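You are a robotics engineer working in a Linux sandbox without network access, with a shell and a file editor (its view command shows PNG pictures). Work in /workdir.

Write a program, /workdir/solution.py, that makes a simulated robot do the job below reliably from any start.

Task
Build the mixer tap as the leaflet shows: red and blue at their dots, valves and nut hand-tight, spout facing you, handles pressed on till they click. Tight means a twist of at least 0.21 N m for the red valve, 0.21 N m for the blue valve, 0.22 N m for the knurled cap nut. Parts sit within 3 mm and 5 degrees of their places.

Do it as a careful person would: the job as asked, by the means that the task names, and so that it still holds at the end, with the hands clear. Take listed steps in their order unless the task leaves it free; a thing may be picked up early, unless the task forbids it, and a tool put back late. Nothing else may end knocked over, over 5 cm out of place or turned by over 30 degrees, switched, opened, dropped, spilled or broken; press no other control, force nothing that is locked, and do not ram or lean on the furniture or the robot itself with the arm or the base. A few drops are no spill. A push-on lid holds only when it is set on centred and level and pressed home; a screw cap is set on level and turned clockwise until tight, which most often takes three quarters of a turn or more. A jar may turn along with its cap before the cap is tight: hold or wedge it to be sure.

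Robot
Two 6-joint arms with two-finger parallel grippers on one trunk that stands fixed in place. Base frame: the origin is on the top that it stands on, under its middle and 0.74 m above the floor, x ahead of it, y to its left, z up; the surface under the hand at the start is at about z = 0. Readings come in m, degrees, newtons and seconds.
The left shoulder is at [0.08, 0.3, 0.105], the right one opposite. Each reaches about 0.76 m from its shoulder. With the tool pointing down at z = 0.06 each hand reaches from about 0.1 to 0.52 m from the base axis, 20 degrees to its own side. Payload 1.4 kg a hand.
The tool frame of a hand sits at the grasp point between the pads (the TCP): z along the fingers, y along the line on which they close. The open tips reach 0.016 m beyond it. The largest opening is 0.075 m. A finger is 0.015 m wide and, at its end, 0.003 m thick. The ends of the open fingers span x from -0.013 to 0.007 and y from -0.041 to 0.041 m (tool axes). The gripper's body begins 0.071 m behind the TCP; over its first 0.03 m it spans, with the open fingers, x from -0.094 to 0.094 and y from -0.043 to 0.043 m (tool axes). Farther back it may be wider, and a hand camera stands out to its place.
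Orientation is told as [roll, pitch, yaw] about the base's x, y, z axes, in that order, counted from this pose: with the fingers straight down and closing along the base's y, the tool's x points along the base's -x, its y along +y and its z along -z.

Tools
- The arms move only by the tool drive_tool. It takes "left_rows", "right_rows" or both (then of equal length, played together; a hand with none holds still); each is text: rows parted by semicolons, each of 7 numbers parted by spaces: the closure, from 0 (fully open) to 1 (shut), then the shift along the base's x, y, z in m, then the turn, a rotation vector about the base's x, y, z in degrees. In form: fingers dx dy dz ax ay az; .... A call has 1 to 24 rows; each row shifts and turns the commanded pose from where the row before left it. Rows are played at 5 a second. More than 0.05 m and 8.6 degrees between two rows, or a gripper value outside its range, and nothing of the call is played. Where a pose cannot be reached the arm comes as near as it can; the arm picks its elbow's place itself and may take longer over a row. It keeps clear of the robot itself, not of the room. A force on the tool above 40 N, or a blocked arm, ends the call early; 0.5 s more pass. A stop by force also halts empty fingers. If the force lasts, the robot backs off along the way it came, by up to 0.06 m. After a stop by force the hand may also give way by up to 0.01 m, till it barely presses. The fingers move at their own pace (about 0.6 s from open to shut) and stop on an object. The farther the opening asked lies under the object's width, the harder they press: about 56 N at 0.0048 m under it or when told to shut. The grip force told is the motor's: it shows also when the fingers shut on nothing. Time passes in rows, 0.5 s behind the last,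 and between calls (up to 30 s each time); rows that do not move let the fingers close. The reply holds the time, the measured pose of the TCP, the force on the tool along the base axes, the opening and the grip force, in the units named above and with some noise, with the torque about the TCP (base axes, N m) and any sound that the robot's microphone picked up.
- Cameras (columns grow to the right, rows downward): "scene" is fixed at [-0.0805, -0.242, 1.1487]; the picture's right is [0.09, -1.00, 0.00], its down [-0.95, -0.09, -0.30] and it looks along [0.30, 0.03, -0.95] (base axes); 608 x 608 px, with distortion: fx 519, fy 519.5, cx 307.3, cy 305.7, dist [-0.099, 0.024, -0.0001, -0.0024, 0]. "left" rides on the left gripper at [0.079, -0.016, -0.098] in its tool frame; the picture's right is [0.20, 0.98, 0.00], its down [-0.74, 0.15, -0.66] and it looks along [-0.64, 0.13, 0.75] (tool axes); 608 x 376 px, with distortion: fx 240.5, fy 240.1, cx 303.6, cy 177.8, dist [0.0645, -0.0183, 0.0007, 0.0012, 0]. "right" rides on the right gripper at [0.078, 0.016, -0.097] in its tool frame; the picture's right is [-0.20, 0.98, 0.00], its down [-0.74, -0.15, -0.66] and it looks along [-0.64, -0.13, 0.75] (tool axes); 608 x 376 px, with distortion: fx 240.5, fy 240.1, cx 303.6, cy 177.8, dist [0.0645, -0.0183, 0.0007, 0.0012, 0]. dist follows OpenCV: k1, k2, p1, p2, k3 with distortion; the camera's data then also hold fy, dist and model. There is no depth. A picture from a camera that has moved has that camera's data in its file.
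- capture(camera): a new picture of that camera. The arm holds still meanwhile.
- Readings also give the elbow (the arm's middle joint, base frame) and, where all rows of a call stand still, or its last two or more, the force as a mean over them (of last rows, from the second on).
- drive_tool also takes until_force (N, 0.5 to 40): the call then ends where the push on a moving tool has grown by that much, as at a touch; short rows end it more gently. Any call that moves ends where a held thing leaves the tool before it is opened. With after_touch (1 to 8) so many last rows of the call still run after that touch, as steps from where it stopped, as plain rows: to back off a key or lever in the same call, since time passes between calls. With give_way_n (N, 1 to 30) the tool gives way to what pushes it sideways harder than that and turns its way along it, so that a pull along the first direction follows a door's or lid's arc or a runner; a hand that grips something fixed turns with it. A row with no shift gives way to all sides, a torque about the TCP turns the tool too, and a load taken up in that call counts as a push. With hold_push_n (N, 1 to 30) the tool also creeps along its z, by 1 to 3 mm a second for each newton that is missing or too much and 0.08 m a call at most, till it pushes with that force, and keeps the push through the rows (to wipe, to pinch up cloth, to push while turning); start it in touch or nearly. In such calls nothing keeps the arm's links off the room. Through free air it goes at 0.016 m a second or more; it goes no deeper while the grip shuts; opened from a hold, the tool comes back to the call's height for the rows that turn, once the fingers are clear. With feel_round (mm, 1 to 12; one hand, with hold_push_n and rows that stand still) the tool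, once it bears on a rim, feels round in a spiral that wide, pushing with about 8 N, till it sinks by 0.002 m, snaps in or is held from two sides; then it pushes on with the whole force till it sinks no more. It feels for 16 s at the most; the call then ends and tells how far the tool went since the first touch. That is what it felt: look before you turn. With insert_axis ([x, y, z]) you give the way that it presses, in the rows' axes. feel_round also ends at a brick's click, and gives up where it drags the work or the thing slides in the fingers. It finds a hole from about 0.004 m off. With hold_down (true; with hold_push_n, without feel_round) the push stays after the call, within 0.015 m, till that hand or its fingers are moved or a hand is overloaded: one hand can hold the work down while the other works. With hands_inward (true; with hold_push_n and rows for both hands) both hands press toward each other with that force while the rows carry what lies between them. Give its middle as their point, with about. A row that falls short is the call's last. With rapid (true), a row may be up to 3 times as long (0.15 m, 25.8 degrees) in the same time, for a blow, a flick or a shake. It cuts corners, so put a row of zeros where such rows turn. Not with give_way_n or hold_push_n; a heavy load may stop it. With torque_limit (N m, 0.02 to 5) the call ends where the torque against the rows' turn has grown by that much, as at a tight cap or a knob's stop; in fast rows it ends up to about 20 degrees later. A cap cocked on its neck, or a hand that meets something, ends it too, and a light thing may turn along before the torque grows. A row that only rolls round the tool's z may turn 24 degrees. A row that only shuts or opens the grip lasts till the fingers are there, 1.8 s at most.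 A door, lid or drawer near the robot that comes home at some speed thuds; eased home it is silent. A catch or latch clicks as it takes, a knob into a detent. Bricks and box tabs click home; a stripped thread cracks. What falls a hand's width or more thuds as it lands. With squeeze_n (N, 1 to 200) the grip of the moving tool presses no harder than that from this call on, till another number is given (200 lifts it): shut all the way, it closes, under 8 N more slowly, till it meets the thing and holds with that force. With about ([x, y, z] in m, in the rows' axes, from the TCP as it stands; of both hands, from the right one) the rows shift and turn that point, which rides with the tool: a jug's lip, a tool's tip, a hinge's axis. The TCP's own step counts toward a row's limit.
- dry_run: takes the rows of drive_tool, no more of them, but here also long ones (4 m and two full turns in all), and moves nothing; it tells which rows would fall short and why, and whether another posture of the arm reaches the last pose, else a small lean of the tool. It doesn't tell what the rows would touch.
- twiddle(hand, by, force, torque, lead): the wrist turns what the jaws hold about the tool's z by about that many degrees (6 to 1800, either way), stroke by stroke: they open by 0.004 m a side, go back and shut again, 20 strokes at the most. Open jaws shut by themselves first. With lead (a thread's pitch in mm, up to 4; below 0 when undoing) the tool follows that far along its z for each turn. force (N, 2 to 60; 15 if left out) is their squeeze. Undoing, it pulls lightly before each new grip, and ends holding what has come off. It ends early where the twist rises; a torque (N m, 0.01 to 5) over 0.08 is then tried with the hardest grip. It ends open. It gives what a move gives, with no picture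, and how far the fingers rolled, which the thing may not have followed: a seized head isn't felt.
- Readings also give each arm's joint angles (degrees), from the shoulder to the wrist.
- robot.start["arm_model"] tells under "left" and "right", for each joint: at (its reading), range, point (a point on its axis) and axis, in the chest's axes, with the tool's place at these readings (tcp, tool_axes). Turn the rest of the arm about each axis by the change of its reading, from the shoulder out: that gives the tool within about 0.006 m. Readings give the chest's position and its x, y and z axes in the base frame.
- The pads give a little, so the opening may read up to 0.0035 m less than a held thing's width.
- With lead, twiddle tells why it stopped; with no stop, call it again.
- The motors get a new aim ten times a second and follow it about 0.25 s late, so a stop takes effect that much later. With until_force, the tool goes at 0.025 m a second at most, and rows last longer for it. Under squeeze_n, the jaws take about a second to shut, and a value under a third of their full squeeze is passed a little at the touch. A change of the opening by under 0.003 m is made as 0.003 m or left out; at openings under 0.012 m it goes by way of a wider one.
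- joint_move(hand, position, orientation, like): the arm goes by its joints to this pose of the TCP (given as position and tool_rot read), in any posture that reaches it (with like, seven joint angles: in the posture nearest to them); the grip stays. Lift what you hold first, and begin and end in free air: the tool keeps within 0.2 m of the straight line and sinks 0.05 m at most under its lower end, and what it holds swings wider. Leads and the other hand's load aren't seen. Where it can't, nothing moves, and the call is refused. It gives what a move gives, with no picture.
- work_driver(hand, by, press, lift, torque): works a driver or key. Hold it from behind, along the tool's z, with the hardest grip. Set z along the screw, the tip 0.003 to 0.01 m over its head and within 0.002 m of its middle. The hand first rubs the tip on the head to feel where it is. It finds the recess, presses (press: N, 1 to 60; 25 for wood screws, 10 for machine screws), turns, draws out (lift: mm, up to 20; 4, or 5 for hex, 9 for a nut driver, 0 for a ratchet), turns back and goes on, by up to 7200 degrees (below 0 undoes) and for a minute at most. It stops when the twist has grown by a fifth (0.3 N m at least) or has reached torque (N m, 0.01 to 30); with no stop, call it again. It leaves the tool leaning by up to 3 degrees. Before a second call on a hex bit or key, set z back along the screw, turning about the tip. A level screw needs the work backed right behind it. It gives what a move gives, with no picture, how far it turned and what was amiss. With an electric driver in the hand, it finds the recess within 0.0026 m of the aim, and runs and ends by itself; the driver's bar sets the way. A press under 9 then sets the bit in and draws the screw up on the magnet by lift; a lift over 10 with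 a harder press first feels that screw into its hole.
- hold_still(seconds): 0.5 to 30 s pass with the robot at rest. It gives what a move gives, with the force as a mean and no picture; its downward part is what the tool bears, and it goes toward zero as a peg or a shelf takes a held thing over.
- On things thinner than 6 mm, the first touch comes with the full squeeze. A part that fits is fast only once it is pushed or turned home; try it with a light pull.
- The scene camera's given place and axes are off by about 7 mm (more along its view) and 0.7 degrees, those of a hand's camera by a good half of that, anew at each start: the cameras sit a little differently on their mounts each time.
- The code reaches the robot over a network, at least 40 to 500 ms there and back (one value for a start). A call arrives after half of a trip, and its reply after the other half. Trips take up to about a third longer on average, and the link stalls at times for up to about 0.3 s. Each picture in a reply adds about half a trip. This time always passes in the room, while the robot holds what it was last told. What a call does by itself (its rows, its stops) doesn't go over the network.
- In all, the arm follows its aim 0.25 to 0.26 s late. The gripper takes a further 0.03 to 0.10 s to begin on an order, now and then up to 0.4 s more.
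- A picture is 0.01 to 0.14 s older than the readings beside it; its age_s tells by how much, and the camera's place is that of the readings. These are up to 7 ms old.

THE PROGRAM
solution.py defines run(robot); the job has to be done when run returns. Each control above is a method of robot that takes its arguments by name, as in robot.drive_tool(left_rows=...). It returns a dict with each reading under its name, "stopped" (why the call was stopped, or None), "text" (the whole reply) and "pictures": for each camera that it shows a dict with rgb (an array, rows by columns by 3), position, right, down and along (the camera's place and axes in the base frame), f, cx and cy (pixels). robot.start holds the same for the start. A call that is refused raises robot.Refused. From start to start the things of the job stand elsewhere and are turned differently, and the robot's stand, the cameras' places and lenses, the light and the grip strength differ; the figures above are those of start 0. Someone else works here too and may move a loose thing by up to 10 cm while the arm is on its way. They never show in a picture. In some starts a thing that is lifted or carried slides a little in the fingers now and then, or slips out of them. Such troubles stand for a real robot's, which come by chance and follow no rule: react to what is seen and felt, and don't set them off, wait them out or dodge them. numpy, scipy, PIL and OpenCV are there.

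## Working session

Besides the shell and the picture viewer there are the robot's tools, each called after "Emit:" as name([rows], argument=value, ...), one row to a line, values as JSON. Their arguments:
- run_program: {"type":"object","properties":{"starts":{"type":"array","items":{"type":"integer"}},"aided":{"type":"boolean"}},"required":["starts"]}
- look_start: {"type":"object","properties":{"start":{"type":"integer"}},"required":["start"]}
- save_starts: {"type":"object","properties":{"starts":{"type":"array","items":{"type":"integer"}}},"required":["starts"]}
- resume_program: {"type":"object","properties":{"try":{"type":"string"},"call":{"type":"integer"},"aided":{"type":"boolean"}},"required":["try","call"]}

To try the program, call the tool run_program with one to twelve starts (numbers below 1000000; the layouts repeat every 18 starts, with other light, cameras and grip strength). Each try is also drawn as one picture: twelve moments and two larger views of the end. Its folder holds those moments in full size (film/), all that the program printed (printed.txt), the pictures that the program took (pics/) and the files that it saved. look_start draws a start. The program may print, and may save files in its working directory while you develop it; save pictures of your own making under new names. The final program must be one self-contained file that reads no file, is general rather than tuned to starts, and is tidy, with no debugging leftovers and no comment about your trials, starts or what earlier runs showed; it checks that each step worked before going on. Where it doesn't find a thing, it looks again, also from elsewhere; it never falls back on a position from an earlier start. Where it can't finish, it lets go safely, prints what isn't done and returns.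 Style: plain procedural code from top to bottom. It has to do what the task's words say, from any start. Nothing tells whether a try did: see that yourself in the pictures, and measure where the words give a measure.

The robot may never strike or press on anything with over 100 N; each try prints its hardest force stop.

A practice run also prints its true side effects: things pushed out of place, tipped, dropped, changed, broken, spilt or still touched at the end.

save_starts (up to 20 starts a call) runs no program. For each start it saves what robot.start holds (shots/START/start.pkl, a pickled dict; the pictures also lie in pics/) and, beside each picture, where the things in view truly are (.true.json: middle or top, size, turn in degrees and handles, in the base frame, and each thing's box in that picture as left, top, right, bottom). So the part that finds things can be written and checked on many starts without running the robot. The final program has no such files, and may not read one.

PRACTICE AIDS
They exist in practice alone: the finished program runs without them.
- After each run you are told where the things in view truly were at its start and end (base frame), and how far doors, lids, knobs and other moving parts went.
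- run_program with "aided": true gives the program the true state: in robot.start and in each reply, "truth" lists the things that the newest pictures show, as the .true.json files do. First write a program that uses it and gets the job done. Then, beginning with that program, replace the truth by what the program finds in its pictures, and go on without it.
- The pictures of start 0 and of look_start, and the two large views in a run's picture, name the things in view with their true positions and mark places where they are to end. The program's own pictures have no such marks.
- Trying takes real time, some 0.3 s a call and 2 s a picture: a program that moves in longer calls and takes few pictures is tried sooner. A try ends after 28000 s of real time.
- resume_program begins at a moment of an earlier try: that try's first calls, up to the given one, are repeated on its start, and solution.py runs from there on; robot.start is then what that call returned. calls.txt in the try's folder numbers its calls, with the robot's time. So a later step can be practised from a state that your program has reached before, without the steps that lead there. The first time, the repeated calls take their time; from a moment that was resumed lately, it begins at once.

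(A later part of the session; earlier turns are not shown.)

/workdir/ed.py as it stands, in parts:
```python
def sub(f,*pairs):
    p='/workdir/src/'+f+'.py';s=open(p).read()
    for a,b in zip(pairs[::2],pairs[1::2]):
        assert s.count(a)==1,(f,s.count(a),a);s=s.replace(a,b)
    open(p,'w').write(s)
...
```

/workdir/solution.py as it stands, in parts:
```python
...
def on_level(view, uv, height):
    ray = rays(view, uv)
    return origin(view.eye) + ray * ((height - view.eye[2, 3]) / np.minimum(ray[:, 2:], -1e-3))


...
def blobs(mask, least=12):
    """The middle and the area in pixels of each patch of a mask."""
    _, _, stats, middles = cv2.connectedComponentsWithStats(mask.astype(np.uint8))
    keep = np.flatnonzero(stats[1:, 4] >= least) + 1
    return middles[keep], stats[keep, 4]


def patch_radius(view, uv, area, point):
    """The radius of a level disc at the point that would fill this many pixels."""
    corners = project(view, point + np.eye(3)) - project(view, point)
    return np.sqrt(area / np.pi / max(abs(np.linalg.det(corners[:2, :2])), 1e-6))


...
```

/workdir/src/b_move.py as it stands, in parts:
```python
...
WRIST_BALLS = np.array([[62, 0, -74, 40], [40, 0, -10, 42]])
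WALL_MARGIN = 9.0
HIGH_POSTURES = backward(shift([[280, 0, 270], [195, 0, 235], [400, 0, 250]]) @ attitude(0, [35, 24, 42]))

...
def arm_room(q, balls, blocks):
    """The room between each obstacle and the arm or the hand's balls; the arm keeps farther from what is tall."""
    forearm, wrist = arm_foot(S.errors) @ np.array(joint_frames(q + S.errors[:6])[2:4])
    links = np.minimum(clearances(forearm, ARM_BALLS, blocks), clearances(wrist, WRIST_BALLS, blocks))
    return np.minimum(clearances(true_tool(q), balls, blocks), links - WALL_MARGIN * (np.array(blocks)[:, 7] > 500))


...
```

```bash
cd /workdir; grep -n -A8 "def patch_radius" src/*.py; sed -n 1,400p src/f_find.py
```

```text
src/e_calib.py:17:def patch_radius(view, uv, area, point):
src/e_calib.py-18-    """The radius of a level disc at the point that would fill this many pixels."""
src/e_calib.py-19-    corners = project(view, point + np.eye(3)) - project(view, point)
src/e_calib.py-20-    return np.sqrt(area / np.pi / max(abs(np.linalg.det(corners[:2, :2])), 1e-6))
src/e_calib.py-21-
src/e_calib.py-22-
src/e_calib.py-23-def tap_poses(view, red_ray, blue_ray):
src/e_calib.py-24-    """Poses of the tap, a little tilted in all ways, that put its dots on these rays."""
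src/e_calib.py-25-    tilts = motion(np.c_[grid(np.arange(-8, 8.1, 1), np.arange(-8, 8.1, 1)), np.zeros((289, 4))])
# ---------------------------------------------------------------- finding the loose things

MAP_X, MAP_Y = np.arange(-360, 301, 2.0), np.arange(-350, 401, 2.0)
PLACES = grid(MAP_X[::2], MAP_Y[::2], [20])
OTHER_KIT = 337  # the y beyond which things belong to the kit next to this one
NEAR = shift(grid(*[np.arange(-4.5, 4.6, 1.5)] * 2, [0]))


def tones(rgb):
    """Redness, blueness and brightness on a log scale, counted from the table's."""
    r, g, b = np.moveaxis(np.log(rgb + np.float32(6)), -1, 0)
    return np.stack([r - g, b - g, g], axis=-1) - S.table_tone


def has_colour(rgb, colour):
    red, blue, light = np.moveaxis(tones(rgb), -1, 0)
    plain = blue - red > 0.27
    return {"plain": plain, "grey": (blue - red > 0.36) & (light < 0.3) & (light > -0.7) & (blue > 0.2),
            "white": plain & (light > 0.1), "black": (light < -0.55) & (blue > -0.25),
            "red": (red > 0.3) & (blue > -0.05), "blue": (blue > 0.55) & (red < -0.3),
            "brass": (blue < -0.2) | (light > 0.4)}[colour]


def uncovered(view, solids):
    """The free part of a picture without what these cylinders cover."""
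    free = view.free.copy()
    circle = rim(1, 0)[:, :2]
    for solid in solids:
        across = circle @ np.linalg.svd((solid[3:6] - solid[:3])[None])[2][1:] * (solid[6] + 2)
        local = carry(inverse(view.eye), np.r_[solid[:3] + across, solid[3:6] + across])
        if local[:, 2].max() > 20:
            cv2.fillConvexPoly(free, cv2.convexHull(pixels(view, local).clip(-3000, 3000).astype(np.int32)), 0)
    return free


def table_map(views):
    """The table from above: at each place the middle one of the colours that the pictures show there."""
    places = grid(MAP_X, MAP_Y, [8])
    layers = np.full((len(views), len(places), 3), np.inf, np.float32)
    for layer, view in zip(layers, views):
        uv = project(view, places)
        seen = sample(uncovered(view, TAP_SOLIDS), uv, cv2.INTER_NEAREST) > 0
        seen &= length(places - origin(view.eye)) < 430
        layer[seen] = sample(view.rgb, uv[seen])
    count = np.isfinite(layers[..., 0]).sum(0)
    layers.sort(axis=0)
    middle = np.nan_to_num(layers[np.maximum(count - 1, 0) // 2, np.arange(len(places))], posinf=0)
    return middle.reshape(len(MAP_X), len(MAP_Y), 3), (count > 0).reshape(len(MAP_X), len(MAP_Y))


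def find_slab(evidence, half, yaws, border=(8, 8, 8)):
    """The pose of the rectangle that is most marked on the map inside and least along its border."""
    reach = int(max(half) / 2) + 12
    offsets = grid(*[np.arange(-reach, reach + 1) * 2.0] * 2, [0])
    best, best_score = None, 0.0
    for yaw in yaws:
        x, y, _ = carry(spin(2, -yaw), offsets).T
        inside = (abs(x) < half[0]) & (abs(y) < half[1])
        around = (x > -half[0] - border[0]) & (x < half[0] + border[1]) & (abs(y) < half[1] + border[2]) & ~inside
        kernel = (inside / inside.sum() - around / around.sum()).reshape(2 * reach + 1, -1)
        scores = cv2.filter2D(evidence.astype(np.float32), -1, kernel, borderType=cv2.BORDER_CONSTANT)
        i, j = np.unravel_index(scores.argmax(), scores.shape)
        if scores[i, j] > best_score:
            best, best_score = shift([MAP_X[i], MAP_Y[j], 0]) @ spin(2, yaw), scores[i, j]
    note("slab", half, best_score, numbers(best))  #D
    return best if best_score > 0.4 else None


def circle_seeds(view, free, radii, height):
    """Where level circles of these radii and this height may lie, by the votes of the picture's edges."""
    field = edge_map(view)
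    strength = length(field) * free
    rows, columns = np.nonzero(strength > 0.25)
    angle = np.arctan2(field[rows, columns, 1], field[rows, columns, 0]) / 2
    uv = np.c_[columns, rows]
    if len(uv) == 0:
        return np.zeros((0, 3))
    points = on_level(view, uv, height)
    along = on_level(view, uv + np.c_[-np.sin(angle), np.cos(angle)], height) - points
    weights = strength[rows, columns] * np.minimum(length(along), 3) * (length(points - origin(view.eye)) < 400)
    normal = np.cross(unit(along), UP)
    votes = sum(np.histogram2d(*(points + way * r * normal)[:, :2].T, (MAP_X, MAP_Y), weights=weights)[0]
                for r in radii for way in (1, -1))
    votes = cv2.GaussianBlur(votes, (0, 0), 0.7)
    peaks = np.argwhere((votes == cv2.dilate(votes, np.ones((7, 7)))) & (votes > 0.12 * sum(radii)))
    peaks = peaks[np.argsort(-votes[tuple(peaks.T)])[:60]]
    return np.c_[MAP_X[peaks[:, 0]] + 1, MAP_Y[peaks[:, 1]] + 1, np.full(len(peaks), height)]


def colour_seeds(view, free, colour, height, smallest, largest):
    mask = has_colour(cv2.GaussianBlur(view.rgb, (0, 0), 0.8), colour) & (free > 0)
    points = [(on_level(view, uv, height)[0], uv, area) for uv, area in zip(*blobs(mask))]
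    return [point for point, uv, area in points if smallest < patch_radius(view, uv, area, point) < largest]


def paint_share(view, sort, pose):
    """How much of a thing's marked points shows the colours that it should."""
    shares = []
    for colour, points in sort.paint:
        uv = project(view, carry(pose, points))
        uv = uv[is_free(view, uv)]
        shares.append(has_colour(sample(view.rgb, uv), colour).mean() if len(uv) else 0.7)
    return np.mean(shares)


def peg_seats():
    return [carry(tray.pose, [x, y, PEG_SEAT]) for tray in known("tray") for x, y, _ in PEGS]


def grounded(sort, pose):
    """A standing part, whose outline tells little of its distance, set on what it stands on."""
    if tilt(pose) > 11:
        return pose
    for seat in peg_seats() * (sort.height < 6):
        if length(origin(pose) - seat) < 11:
            return shift(seat)
    level = min(sort.supports, key=lambda support: abs(support - pose[2, 3]))
    if pose[2, 3] < level + min(sort.height, 8):
        return shift([pose[0, 3], pose[1, 3], level]) @ spin(2, yaw_of(pose))
    return pose


def likeliest(view, sort, poses, hiding):
    return max((best_pose(view, sort.form, NEAR @ pose, hiding) for pose in poses), key=lambda best: best[1])[0]


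def judge(view, sort, poses, hiding):
    """Fits a thing at the best of some poses and scores how well the picture bears it out."""
    pose = likeliest(view, sort, poses, hiding)
    lean, up = (0.2, 0.15) if sort.falls and tilt(pose) < 12 else (3, 2)
    found = fit([view], sort.form, pose, [lean, lean, 8, 4, 4, up], shift(carry(pose, sort.middle)), hiding,
                reaches=(3, 2, 1.5, 1.5))
    return scored(view, sort, found, hiding)


def scored(view, sort, found, hiding):
    """Adds to a fit how much of the thing shows, and how well its edges and its colours agree with the picture."""
    points, ways = seen_outline(view, sort.form, found.pose, hiding)
    found.share = len(points) / max(len(outline(sort.form, origin(inverse(found.pose) @ view.eye))[0]), 1)
    found.edges = found.evidence = 0.0
    if len(points) > 7:
        scores, uv = edge_scores(view, points, ways), project(view, points)
        crowding = np.exp(-0.02 * length(uv[:, None] - uv) ** 2).sum(1)
        found.edges, found.evidence = scores.mean(), np.sum((scores - 0.15) / crowding)
    paint = 0.7 if sort.falls and tilt(found.pose) > 40 else paint_share(view, sort, found.pose)
    found.score = found.edges * min(0.25 + paint, 1)
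    return found


def lying(point, level, yaws):
    """Poses of a part on its side with this level of its axis at the point."""
    return shift(point) @ spin(2, yaws) @ spin(1, 90) @ shift([0, 0, -level])


def supports(point):
    """The heights at which a thing could rest at this place."""
    inside = MAP_X[0] < point[0] < MAP_X[-1] and MAP_Y[0] < point[1] < OTHER_KIT
    if not inside or distances(point, S.leaflet + [pillar(origin(arm_foot(S.errors)), 70, 900)]).min() < 0:
        return []
    levels = [0]
    for item in S.things:
        if item.kind.name in SLABS:
            outside = (abs(carry(inverse(item.pose), point)[:2]) - SLABS[item.kind.name]).max()
            if outside < 6:
                levels = levels[:int(outside > -12)] + [item.kind.height]
    return levels


def guesses(view, free, sort):
    """Groups of poses, one group for each place in the picture where such a thing may be."""
    groups = []
    for support in sort.supports:
        if sort.name.endswith("valve"):
            found = [lying(point, 25, np.arange(0, 360, 12))
                     for point in colour_seeds(view, free, sort.colour, support + 15.3, 9, 30)]
            found += [[shift(point - 25 * UP)] for point in colour_seeds(view, free, sort.colour, support + 25, 9, 30)]
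        elif sort.name.endswith("handle"):
            found = [shift(point - 28 * UP) @ spin(2, np.arange(0, 90, 8))
                     for point in colour_seeds(view, free, sort.colour, support + 28, 4, 12)]
        else:
            found = [shift(point - sort.top * UP) @ spin(2, np.arange(0, 360, 7 if sort.symmetry else 360))
                     for point in circle_seeds(view, free, sort.radii, support + sort.top)]
        groups += [poses for poses in found if support in supports(carry(poses[0], sort.middle))][:4]
    return groups + [[shift(seat)] for seat in peg_seats() if sort.height < 6 and is_free(view, project(view, seat))]


def nearest_views(views, point):
    showing = [view for view in views if is_free(view, project(view, point))]
    return sorted(showing, key=lambda view: length(origin(view.eye) - point))[:8]


def polished(views, sort, pose, hiding):
    """The pose near this one that fits all pictures at once, for a fallen thing that may lean on something."""
    views = nearest_views(views, carry(pose, sort.middle))
    noise = np.random.default_rng(0).normal(size=(1201, 6))
    noise[600] = 0
    for turn_by, shift_by, blur in ((12, 5, 2.5), (10, 3, 2), (6, 2, 1.5), (4, 1.2, 1.2), (2, 0.7, 1), (1, 0.4, 1)):
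        pivot = shift(carry(pose, balls_of(sort)[:, :3].mean(0)))
        poses = pivot @ motion(noise * np.repeat([turn_by, shift_by], 3)) @ inverse(pivot) @ pose
        pose = poses[np.argmax(sum(pose_scores(blurred(view, blur), sort.form, poses, hiding) for view in views))]
    return pose


def agreement(views, sort, pose, hiding):
    """Fits a thing in all pictures that should show it; returns its mean pose and its mean score."""
    middle = carry(pose, sort.middle)
    finds = [(v, judge(v, sort, [pose], hiding)) for v in nearest_views(views, middle)]
    finds = [(found, found.share**2 * (150 / max(length(origin(v.eye) - middle), 150)) ** 2)
             for v, found in finds if found.share > 0.4]
    if not finds:
        return pose, 0.0
    scores, weights = np.array([found.score for found, _ in finds]), np.array([weight for _, weight in finds])
    pivot = shift(middle)
    moves = numbers(inverse(pivot) @ np.array([found.pose for found, _ in finds]) @ inverse(pose) @ pivot)
    move = np.average(moves, axis=0, weights=weights * np.maximum(scores, 0.01) ** 4)
    return pivot @ motion(move) @ inverse(pivot) @ pose, scores @ weights / (weights.sum() + 0.05)


def standing_finds(views, sort, hiding):
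    return [judge(view, sort, poses, hiding)
            for view in views for poses in guesses(view, uncovered(view, hiding), sort)]


def busy_map(views, hiding):
    """How many edges that no known thing explains the pictures show over each place on the table."""
    total, count = np.zeros(len(PLACES)), np.ones(len(PLACES))
    for view in views:
        free, uv = uncovered(view, hiding), project(view, PLACES)
        seen = (sample(free, uv, cv2.INTER_NEAREST) > 0) & (length(PLACES - origin(view.eye)) < 380)
        total += sample(cv2.GaussianBlur(length(edge_map(view)) * free, (0, 0), 4), uv) * seen
        count += seen
    return cv2.GaussianBlur((total / count).reshape(len(MAP_X[::2]), -1), (0, 0), 2)


def busy_places(views, hiding):
    """The places where something unknown shows that was not there at first."""
    busy = busy_map(views, hiding) - 0.7 * S.first_busy
    peaks = np.flatnonzero((busy == cv2.dilate(busy, np.ones((11, 11)))) & (busy > 0.025))
    return [place for place in PLACES[peaks[np.argsort(-busy.ravel()[peaks])]] if supports(place)][:7]


def fits_round(view, sort, place, falls, hiding):
    """Fits a part round a place, for each of these falls at its likeliest turns, and end for end."""
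    finds, soft = [], blurred(view, 1.5)
    for slope, roll in falls:
        fallen = lifted(laid(sort, slope, roll), max(supports(place), default=0))
        reaches = abs(carry(fallen, balls_of(sort)[:, :3])[:, :2]).max(0) + 6
        offsets = shift(grid(*[np.arange(-reach, reach, 3) for reach in reaches], [0]))
        tries = [best_pose(soft, sort.form, shift(place * [1, 1, 0]) @ spin(2, yaw) @ offsets @ fallen, hiding)
                 for yaw in np.arange(0, 360 if 0 < slope < 150 else 90, 7.5)]
        poses = [pose for pose, _ in sorted(tries, key=lambda t: -t[1])[:3]]
        if slope and not sort.symmetry:
            poses.append(poses[0] @ shift(sort.height * UP) @ spin(1, 180))
        finds += [judge(view, sort, [pose], hiding) for pose in poses]
    return finds


def toppled_finds(views, sort, hiding):
    """Fits a part on its side or on its head round each place that shows something unknown."""
    finds = []
    for place in busy_places(views, hiding):
        showing = [v for v in views if is_free(v, project(v, place + 15 * NEAR[:, :3, 3] / 4.5)).all()
                   and not hidden(place[None], origin(v.eye), TAP_SOLIDS, -10)[0]]
        for view in sorted(showing, key=lambda v: length((origin(v.eye) - place) * [1, 1, 0.5]))[:2]:
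            finds += fits_round(view, sort, place, sort.falls, hiding)
    return finds


def candidates(views, sort, finder):
    """The poses at which the pictures may show a thing of this kind, with their scores, the likeliest first."""
    hiding = screens()
    finds = [found for found in finder(views, sort, hiding)
             if found.score > 0.15 and found.share > 0.45 and is_vacant(sort, found.pose)]
    poses, tip = [], sort.form.solids[-1, 3:6]
    for found in sorted(finds, key=lambda f: -f.score * min(f.share, 0.8)):
        if all(length(carry(found.pose, tip) - carry(pose, tip)) > 9 for pose in poses):
            poses.append(found.pose)
    return sorted((agreement(views, sort, pose, hiding) for pose in poses[:7]), key=lambda c: -c[1])


def find_furnishings(views):
    """Finds the leaflet, the tray, the spout's rest and the near edge of the other kit on a map of the table."""
    picture, seen = table_map(views)
    S.table_tone = S.table_tone + np.median(tones(picture[seen]), axis=0)
    leaflet = find_slab(has_colour(picture, "white") & seen, (8, 215), np.arange(-20, 21), (10, 0, 12))
    if leaflet is not None:
        S.leaflet = leaflet_blocks(leaflet, 222)
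    grey = has_colour(picture, "grey") & seen
    for sort in (TRAY, REST):
        yaw = sum(yaw_of(item.pose) for item in known(sort.name))
        pose = find_slab(grey, SLABS[sort.name], yaw + np.arange(-45, 46) * (2 if sort is REST else 1))
        if pose is not None:
            S.things = [item for item in S.things if item.kind is not sort] + [thing(sort, pose)]
            grey &= (distances(grid(MAP_X, MAP_Y, [0]), blocks_of(S.things[-1])[-1:]) > 8).reshape(grey.shape)
    other = cv2.morphologyEx((has_colour(picture, "plain") | ~seen).astype(np.uint8), cv2.MORPH_OPEN, np.ones((5, 5)))
    places = grid(MAP_X[::4], MAP_Y[::4], [0])[other[::4, ::4].ravel() > 0]
    places = places[(abs(places[:, 1] - 342) < 22) & (abs(places[:, 0]) < 200)]
    slabs = [b for item in S.things if item.kind.name in SLABS for b in blocks_of(item)]
    S.clutter = [pillar(place, 5, 55) for place in places[distances(places, S.leaflet + slabs).min(1) > 14]]


def missing(sort):
    return sum(job.kind is sort for job in STEPS) - sum(item.kind is sort for item in S.things)


def is_vacant(sort, pose):
    """Whether a part could be here: not in another part, nor, if of chrome, on a ring's peg or in the other kit."""
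    middle = carry(pose, sort.middle)
    if any(length(middle - carry(item.pose, item.kind.middle)) < 22 for item in S.things if item.kind.name in KINDS):
        return False
    on_peg = sort.symmetry != 1 and any(length((middle - seat)[:2]) < 18 for seat in peg_seats())
    return not (sort.falls and (on_peg or middle[1] > OTHER_KIT - 20))


def doubts(sort, pose):
    """How often a part of this kind has been reached for in vain at this place."""
    return sum(name == sort.name and length(place - carry(pose, sort.middle)) < 15 for name, place in S.in_vain)


def belief(sort, pose, score):
    """The score of a find, less where a reach was in vain and where something else showed as much at first."""
    decoy = (all(length(carry(pose, sort.middle) - place) > 35 for place in S.first_places)
             and agreement(S.first_views, sort, pose, TAP_SOLIDS)[1] > 0.7 * score)
    return score * 0.75 ** doubts(sort, pose) * (0.5 if decoy else 1)


def add_things(views, sort, finders, least):
    """Notes the missing things of a kind that the pictures show."""
    finds = [find for finder in finders if missing(sort) for find in candidates(views, sort, finder)]
    [note("  candidate", sort.name, score, numbers(pose)) for pose, score in finds if len(finders) > 1]  #D
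    finds = [(belief(sort, pose, score), pose, score) for pose, score in finds if score > least]
    for credit, pose, score in sorted(finds, key=lambda find: -find[0]):
        if missing(sort) and credit > least and is_vacant(sort, pose):
            pose = polished(views, sort, pose, screens()) if S.first_views else pose
            note("polished", tilt(pose), numbers(pose))  #D
            S.things.append(thing(sort, grounded(sort, pose), score=score))
            S.clutter = [b for b in S.clutter if distances(np.array([*b[:2], 0]), blocks_of(S.things[-1])).min() > 12]
            note("found", sort.name, score, credit, numbers(pose))  #D
            truth_of(S.things[-1]) if len(S.first_places) else 0  #D


def take_stock(views, strictness):
    """Brings the list of the things on the table up to date."""
    find_furnishings(views)
    for item in [item for item in S.things if item.kind.name in KINDS and not item.fitted]:
        if agreement(views, item.kind, item.pose, screens(item))[1] < 0.6 * min(item.kind.least, item.score):
            S.things.remove(item)
    for sort in KINDS.values():
        add_things(views, sort, [standing_finds] * (not S.first_views), sort.least)
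    for sort in KINDS.values():
        add_things(views, sort, [standing_finds] + [toppled_finds] * bool(sort.falls), strictness * sort.least)
    for rest, spout in zip(known("rest"), known("spout")):
        if length(origin(rest.pose) - origin(spout.pose)) < 130 and rest.pose[:3, 0] @ spout.pose[:3, 0] < 0:
            rest.pose = rest.pose @ spin(2, 180)
    if not S.first_views and not any(missing(sort) for sort in KINDS.values()):
        S.first_views, S.first_busy = views, busy_map(views, screens())
        S.first_places = [carry(item.pose, item.kind.middle) for item in S.things if item.kind.name in KINDS]


def survey(centre, radius, most):
    """Pictures that show each place on the table within the radius twice."""
    cells = grid(np.arange(-340, 281, 35), np.arange(-335, 331, 35), [20])
    way = cells - origin(arm_foot(S.errors))
    cells = cells[(length((cells - centre)[:, :2]) < radius) & (length(way) > 100) & (length(way) < 660)
                  & (way[:, 0] > -30) & (distances(cells, ROOM + S.leaflet).min(1) > 0)]
    q = lookouts()
    q = q[S.chance.random(len(q)) < 0.7]
    seen, distance, eyes = in_sight(q, cells)
    seen &= (distance < 380) & ((eyes[:, 2, 3, None] - 20) / distance > 0.6)
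    useful = seen.sum(1) > 0.2 * seen.sum(1).max()
    q, seen, eyes = q[useful], seen[useful], eyes[useful]
    seen &= ~np.array([hidden(cells, origin(eye), TAP_SOLIDS, -8) for eye in eyes])
    need, chosen, views = np.full(len(cells), 2), [], []
    while len(chosen) < most and (seen @ need**2).max() > 1:
        best = np.argmax(seen @ need**2)
        chosen.append(q[best])
        need = np.maximum(need - seen[best], 0)
        seen[abs(q - q[best]).max(1) < 25] = False
    while chosen:
        if try_travel(chosen.pop(np.argmin([abs(goal - S.q).max() for goal in chosen]))):
            views.append(look())
    return views
```

```bash
cd /workdir; grep -n "patch_radius" src/*.py; sed -n 1,200p src/e_calib.py
```

```text
src/e_calib.py:17:def patch_radius(view, uv, area, point):
src/e_calib.py:40:            if 4 < patch_radius(view, uv, area, point) < 10:
src/f_find.py:93:    return [point for point, uv, area in points if smallest < patch_radius(view, uv, area, point) < largest]
# ---------------------------------------------------------------- finding the tap, and the arm's errors

def colour_mask(view, colour):
    r, g, b = np.moveaxis(cv2.GaussianBlur(view.rgb, (0, 0), 0.8).astype(np.float32), 2, 0)
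    if colour == "red":
        return (r > 2.0 * g + 8) & (r > 1.9 * b + 8) & (g < 1.6 * b + 15) & (view.free > 0)
    return (b > 1.7 * r + 10) & (b > 1.3 * g + 5) & (view.free > 0)


def blobs(mask, least=12):
    """The middle and the area in pixels of each patch of a mask."""
    _, _, stats, middles = cv2.connectedComponentsWithStats(mask.astype(np.uint8))
    keep = np.flatnonzero(stats[1:, 4] >= least) + 1
    return middles[keep], stats[keep, 4]


def patch_radius(view, uv, area, point):
    """The radius of a level disc at the point that would fill this many pixels."""
    corners = project(view, point + np.eye(3)) - project(view, point)
    return np.sqrt(area / np.pi / max(abs(np.linalg.det(corners[:2, :2])), 1e-6))


def tap_poses(view, red_ray, blue_ray):
    """Poses of the tap, a little tilted in all ways, that put its dots on these rays."""
    tilts = motion(np.c_[grid(np.arange(-8, 8.1, 1), np.arange(-8, 8.1, 1)), np.zeros((289, 4))])
    red, blue = (ray / -(tilts[:, :3, 2] @ ray)[:, None] for ray in (red_ray, blue_ray))
    scale = length(DOTS[0] - DOTS[1]) / length(red - blue)[:, None]
    poses = tilts @ spin(2, azimuth(np.einsum("nji,nj->ni", tilts[:, :3, :3], red - blue)) - 90)
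    poses[:, :3, 3] = origin(view.eye) + red * scale - carry(poses, DOTS[0])
    return poses


def find_tap(view):
    """Fits the tap where a red and a blue dot show at the right distance from each other."""
    dots = {}
    for colour in ("red", "blue"):
        dots[colour] = []
        for uv, area in zip(*blobs(colour_mask(view, colour))):
            point = on_level(view, uv, PLATE_TOP)[0]
            if 4 < patch_radius(view, uv, area, point) < 10:
                dots[colour].append((point, rays(view, uv)[0]))
    best = None
    for (red, red_ray), (blue, blue_ray) in itertools.product(dots["red"], dots["blue"]):
        if 55 < length(red - blue) < 105:
            pose, _ = best_pose(view, TAP, tap_poses(view, red_ray, blue_ray))
            found = fit([view], TAP, pose, [3, 3, 3, 5, 5, 5])
            note("tap", found.match, found.count, numbers(found.pose))  #D
            if found.match > 0.5 and found.count > 120 and (best is None or found.match > best.match):
                best = found
    return best


def camera_slopes(q, errors):
    """The camera's poses, and how the world seems to move in them as each error grows."""
    eye = true_tool(q, errors) @ true_mount(errors)
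    others = [true_tool(q, e) @ true_mount(e) for e in errors + 1e-3 * np.diag(ERROR_SPREAD)]
    return eye, np.stack([numbers(other @ inverse(eye)) for other in others], axis=-1) / 1e-3


def add_sighting(view, found):
    """Keeps where the camera stood by the tap's outline, and how surely."""
    to_pivot = shift(origin(found.pose) - found.x[3:])
    lever = np.stack([numbers(inverse(to_pivot) @ motion(x) @ to_pivot) for x in 1e-3 * np.eye(6)], 1) / 1e-3
    covariance = np.linalg.inv(lever.T @ found.information @ lever + 1e-3 * np.eye(6))
    covariance += np.diag([0.05, 0.05, 0.05, 0.25, 0.25, 0.25]) ** 2
    S.sightings.append((view.q, inverse(found.pose) @ view.eye, np.linalg.inv(np.linalg.cholesky(covariance))))


def solve_errors():
    """The arm's errors that best explain all sightings of the tap; returns their covariance."""
    q, eyes, weights = (np.array(column) for column in zip(*S.sightings))
    for _ in range(5):
        eye, slopes = camera_slopes(q, S.errors)
        misses = (weights @ numbers(eyes @ inverse(eye))[..., None])[..., 0]
        trust = 1 / np.sqrt(1 + (length(misses) / max(4, 2 * np.median(length(misses)))) ** 2)
        rows = np.r_[(weights @ slopes * trust[:, None, None]).reshape(-1, 24), S.error_weights]
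        wanted = np.r_[(misses * trust[:, None]).ravel(), S.error_weights @ ((S.error_prior - S.errors) / ERROR_SPREAD)]
        S.errors = S.errors + ERROR_SPREAD * np.linalg.lstsq(rows, wanted, rcond=None)[0]
    note("misses", length(misses), "\n errors", S.errors)  #D
    return np.linalg.inv(rows.T @ rows)


def measure_mount(views):
    """Finds how the camera sits on its mount from the outline of the open fingers."""
    still = Record(**vars(views[0]))
    still.image = np.median([view.image for view in views], axis=0).astype(np.float32)
    still.free, still.edges, still.eye = np.ones_like(still.free), None, np.eye(4)
    form = shape([line(*finger_points(still.opening, side, points), step=1.5)
                  for side in (1, -1) for points in (FINGER_BACK[:5], FINGER_PAD[:5])])
    offsets = grid(np.arange(-8, 8.1, 0.8), np.arange(-8, 8.1, 0.8), np.arange(-15, 15.1, 1.5))
    nominal = inverse(CAMERA_MOUNT)
    pose, _ = best_pose(blurred(still, 1.5), form, shift(offsets) @ nominal)
    found = fit([still], form, pose, ERROR_SPREAD[18:], pivot=np.eye(4), prior=nominal)
    note("mount", found.match, found.count, -found.x)  #D
    if found.match < 0.5:
        return False
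    S.error_prior[18:] = numbers(inverse(motion(found.x)))
    scaled = found.information / 4 * np.outer(ERROR_SPREAD[18:], ERROR_SPREAD[18:])
    S.error_weights[18:, 18:] = np.linalg.cholesky(scaled + np.eye(6)).T
    return True


def lookouts():
    """Joint angles, high over the table, from which the hand may take a picture."""
    azimuths, out, height, lean, bank, roll = grid(
        np.arange(-90, 91, 15), (100, 160, 220, 280, 340, 400, 460), (150, 190, 230), (-8, 3, 14, 25, 36),
        (-14, 0, 14), (-100, -50, 0, 50, 100)).T
    places = shift(origin(arm_foot(S.errors))) @ spin(2, azimuths) @ shift(np.c_[out, 0 * out, height])
    q = joints_for(places @ spin(1, -lean) @ spin(0, bank) @ spin(2, roll) @ DOWN)
    keep = (joint_margin(q) > 6) & (abs(q[:, 0]) < 75) & ((bank == 0) | (np.arange(len(q)) % 7 == 0))
    return q[keep][arm_room(q[keep], hand_balls(75)[::-2], obstacles()).min(1) > 25]


def in_sight(q, points):
    """Which points the camera would see past the fingers from each of these joint angles, and from how far."""
    eyes = true_tool(q) @ true_mount(S.errors)
    local = carry(inverse(eyes), points)
    free = cv2.erode(S.open_view.free, np.ones((21, 21), np.uint8), borderValue=0)
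    return sample(free, pixels(S.open_view, local), cv2.INTER_NEAREST) > 0, length(local), eyes


def raise_hands():
    """Lifts both hands clear of everything; the left one then stays out of the way."""
    rows = {}
    for side, swing in (("left", 15), ("right", 0)):
        start = np.delete(S.reading[side + "_joint angles"], 2)
        begin = forward(start)
        poses = [shift(origin(begin) + [out, 0, up]) @ attitude(start[0], lean)
                 for out, up, lean in ((0, 14, 1), (2, 30, 6), (4, 50, 13), (0, 72, 20), (-15, 95, 25), (-40, 110, 27))]
        path = [start, *backward(np.array(poses))]
        path += [path[-1] + [swing * share, 0, 0, 0, 0, 0] for share in (0.33, 0.67, 1, 1)]
        rows[side + "_rows"] = ";".join(row_texts(path, 0))
    take_reading(S.robot.drive_tool(**rows))
    if S.reading["stopped"]:
        raise Failed("the hands could not be raised")


def first_sight_of_tap():
    for out, height, lean, swing in [(*place, swing) for place in ((190, 205, 17), (270, 205, 18))
                                     for swing in (15, -8, 38)]:
        goal = backward(spin(2, swing) @ shift([out, 0, height]) @ attitude(0, lean))
        path = joint_line(S.q, goal)
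        play(np.r_[path, path[-1:], path[-1:]])
        view = look()
        found = find_tap(view)
        if found:
            add_sighting(view, found)
            S.foot_guess = S.foot_guess - origin(found.pose) * [1, 1, 0]
            return view
    raise Failed("the tap was not found")


def calibrate():
    """Finds the tap and looks at it from many postures to learn where the hand truly is."""
    S.foot_guess, S.errors, S.sightings = origin(ARM_FOOT), np.zeros(24), []
    S.error_prior, S.error_weights = np.zeros(24), np.eye(24)
    S.open_view = first_sight_of_tap()
    views = [S.open_view]
    covariance = solve_errors()
    q = lookouts()
    marks = np.r_[DOTS, [[x, y, PLATE_TOP] for x in (-27, 27) for y in (-100, -40, 40, 100)],
                  [[0, 76, BOSS_TOP], [0, -76, BOSS_TOP], [0, 0, STUD_TOP]]]
    seen, distance, eyes = in_sight(q, marks)
    clear_dots = np.array([not hidden(DOTS, origin(eye), TAP.solids, -7).any() for eye in eyes])
    steep = (eyes[:, 2, 3] - PLATE_TOP) / distance[:, :2].max(1) > 0.55
    q = q[seen[:, :2].all(1) & (seen.mean(1) > 0.75) & (distance[:, :2].max(1) < 310) & clear_dots & steep]
    slopes = camera_slopes(q, S.errors)[1] / np.array([0.1, 0.1, 0.1, 0.4, 0.4, 0.4])[:, None]
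    note("calibration views", len(q))  #D
    while len(S.sightings) < 12 and len(views) < 24 and len(q):
        gain = np.linalg.slogdet(np.eye(6) + slopes @ covariance @ np.swapaxes(slopes, 1, 2))[1]
        strain = abs(q - S.q).max(1)
        best = np.argmax(gain - strain * (0.4 if len(S.sightings) < 2 else 0.012) - 99 * (strain < 15))
        goal, q, slopes = q[best], np.delete(q, best, 0), np.delete(slopes, best, 0)
        if not try_travel(goal):
            continue
        views.append(look())
        found = find_tap(views[-1])
        if found:
            add_sighting(views[-1], found)
            covariance = solve_errors()
        if len(views) == 5 and measure_mount(views):
            covariance = solve_errors()
    if len(S.sightings) < 7 or not measure_mount(views):
        raise Failed("the hand's camera could not be calibrated")
    solve_errors()
    for view in views:
        pose_view(view)
    return views
```

```bash
cd /workdir; python - <<'E'
from ed import *
sub('e_calib',"def patch_radius(view, uv, area, point):","def patch_radius(view, area, point):")
sub('e_calib',"patch_radius(view, uv, area, point) < 10","patch_radius(view, area, point) < 10")
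sub('f_find',"""    points = [(on_level(view, uv, height)[0], uv, area) for uv, area in zip(*blobs(mask))]
    return [point for point, uv, area in points if smallest < patch_radius(view, uv, area, point) < largest]""","""    points = [(on_level(view, uv, height)[0], area) for uv, area in zip(*blobs(mask))]
    return [point for point, area in points if smallest < patch_radius(view, area, point) < largest]""")
sub('b_move',"WALL_MARGIN = 9.0\n","")
sub('b_move',"links - WALL_MARGIN * (np.array","links - 9 * (np.array")
E
grep -n -A6 "def arm_room" src/b_move.py; python mk.py final; awk 'length>120' solution.py | wc -l; rm -rf src_042; cp -r src src_042; cp solution.py final_042.py
```

```text
55:def arm_room(q, balls, blocks):
56-    """The room between each obstacle and the arm or the hand's balls; the arm keeps farther from what is tall."""
57-    forearm, wrist = arm_foot(S.errors) @ np.array(joint_frames(q + S.errors[:6])[2:4])
58-    links = np.minimum(clearances(forearm, ARM_BALLS, blocks), clearances(wrist, WRIST_BALLS, blocks))
59-    return np.minimum(clearances(true_tool(q), balls, blocks), links - 9 * (np.array(blocks)[:, 7] > 500))
60-
61-
0
```

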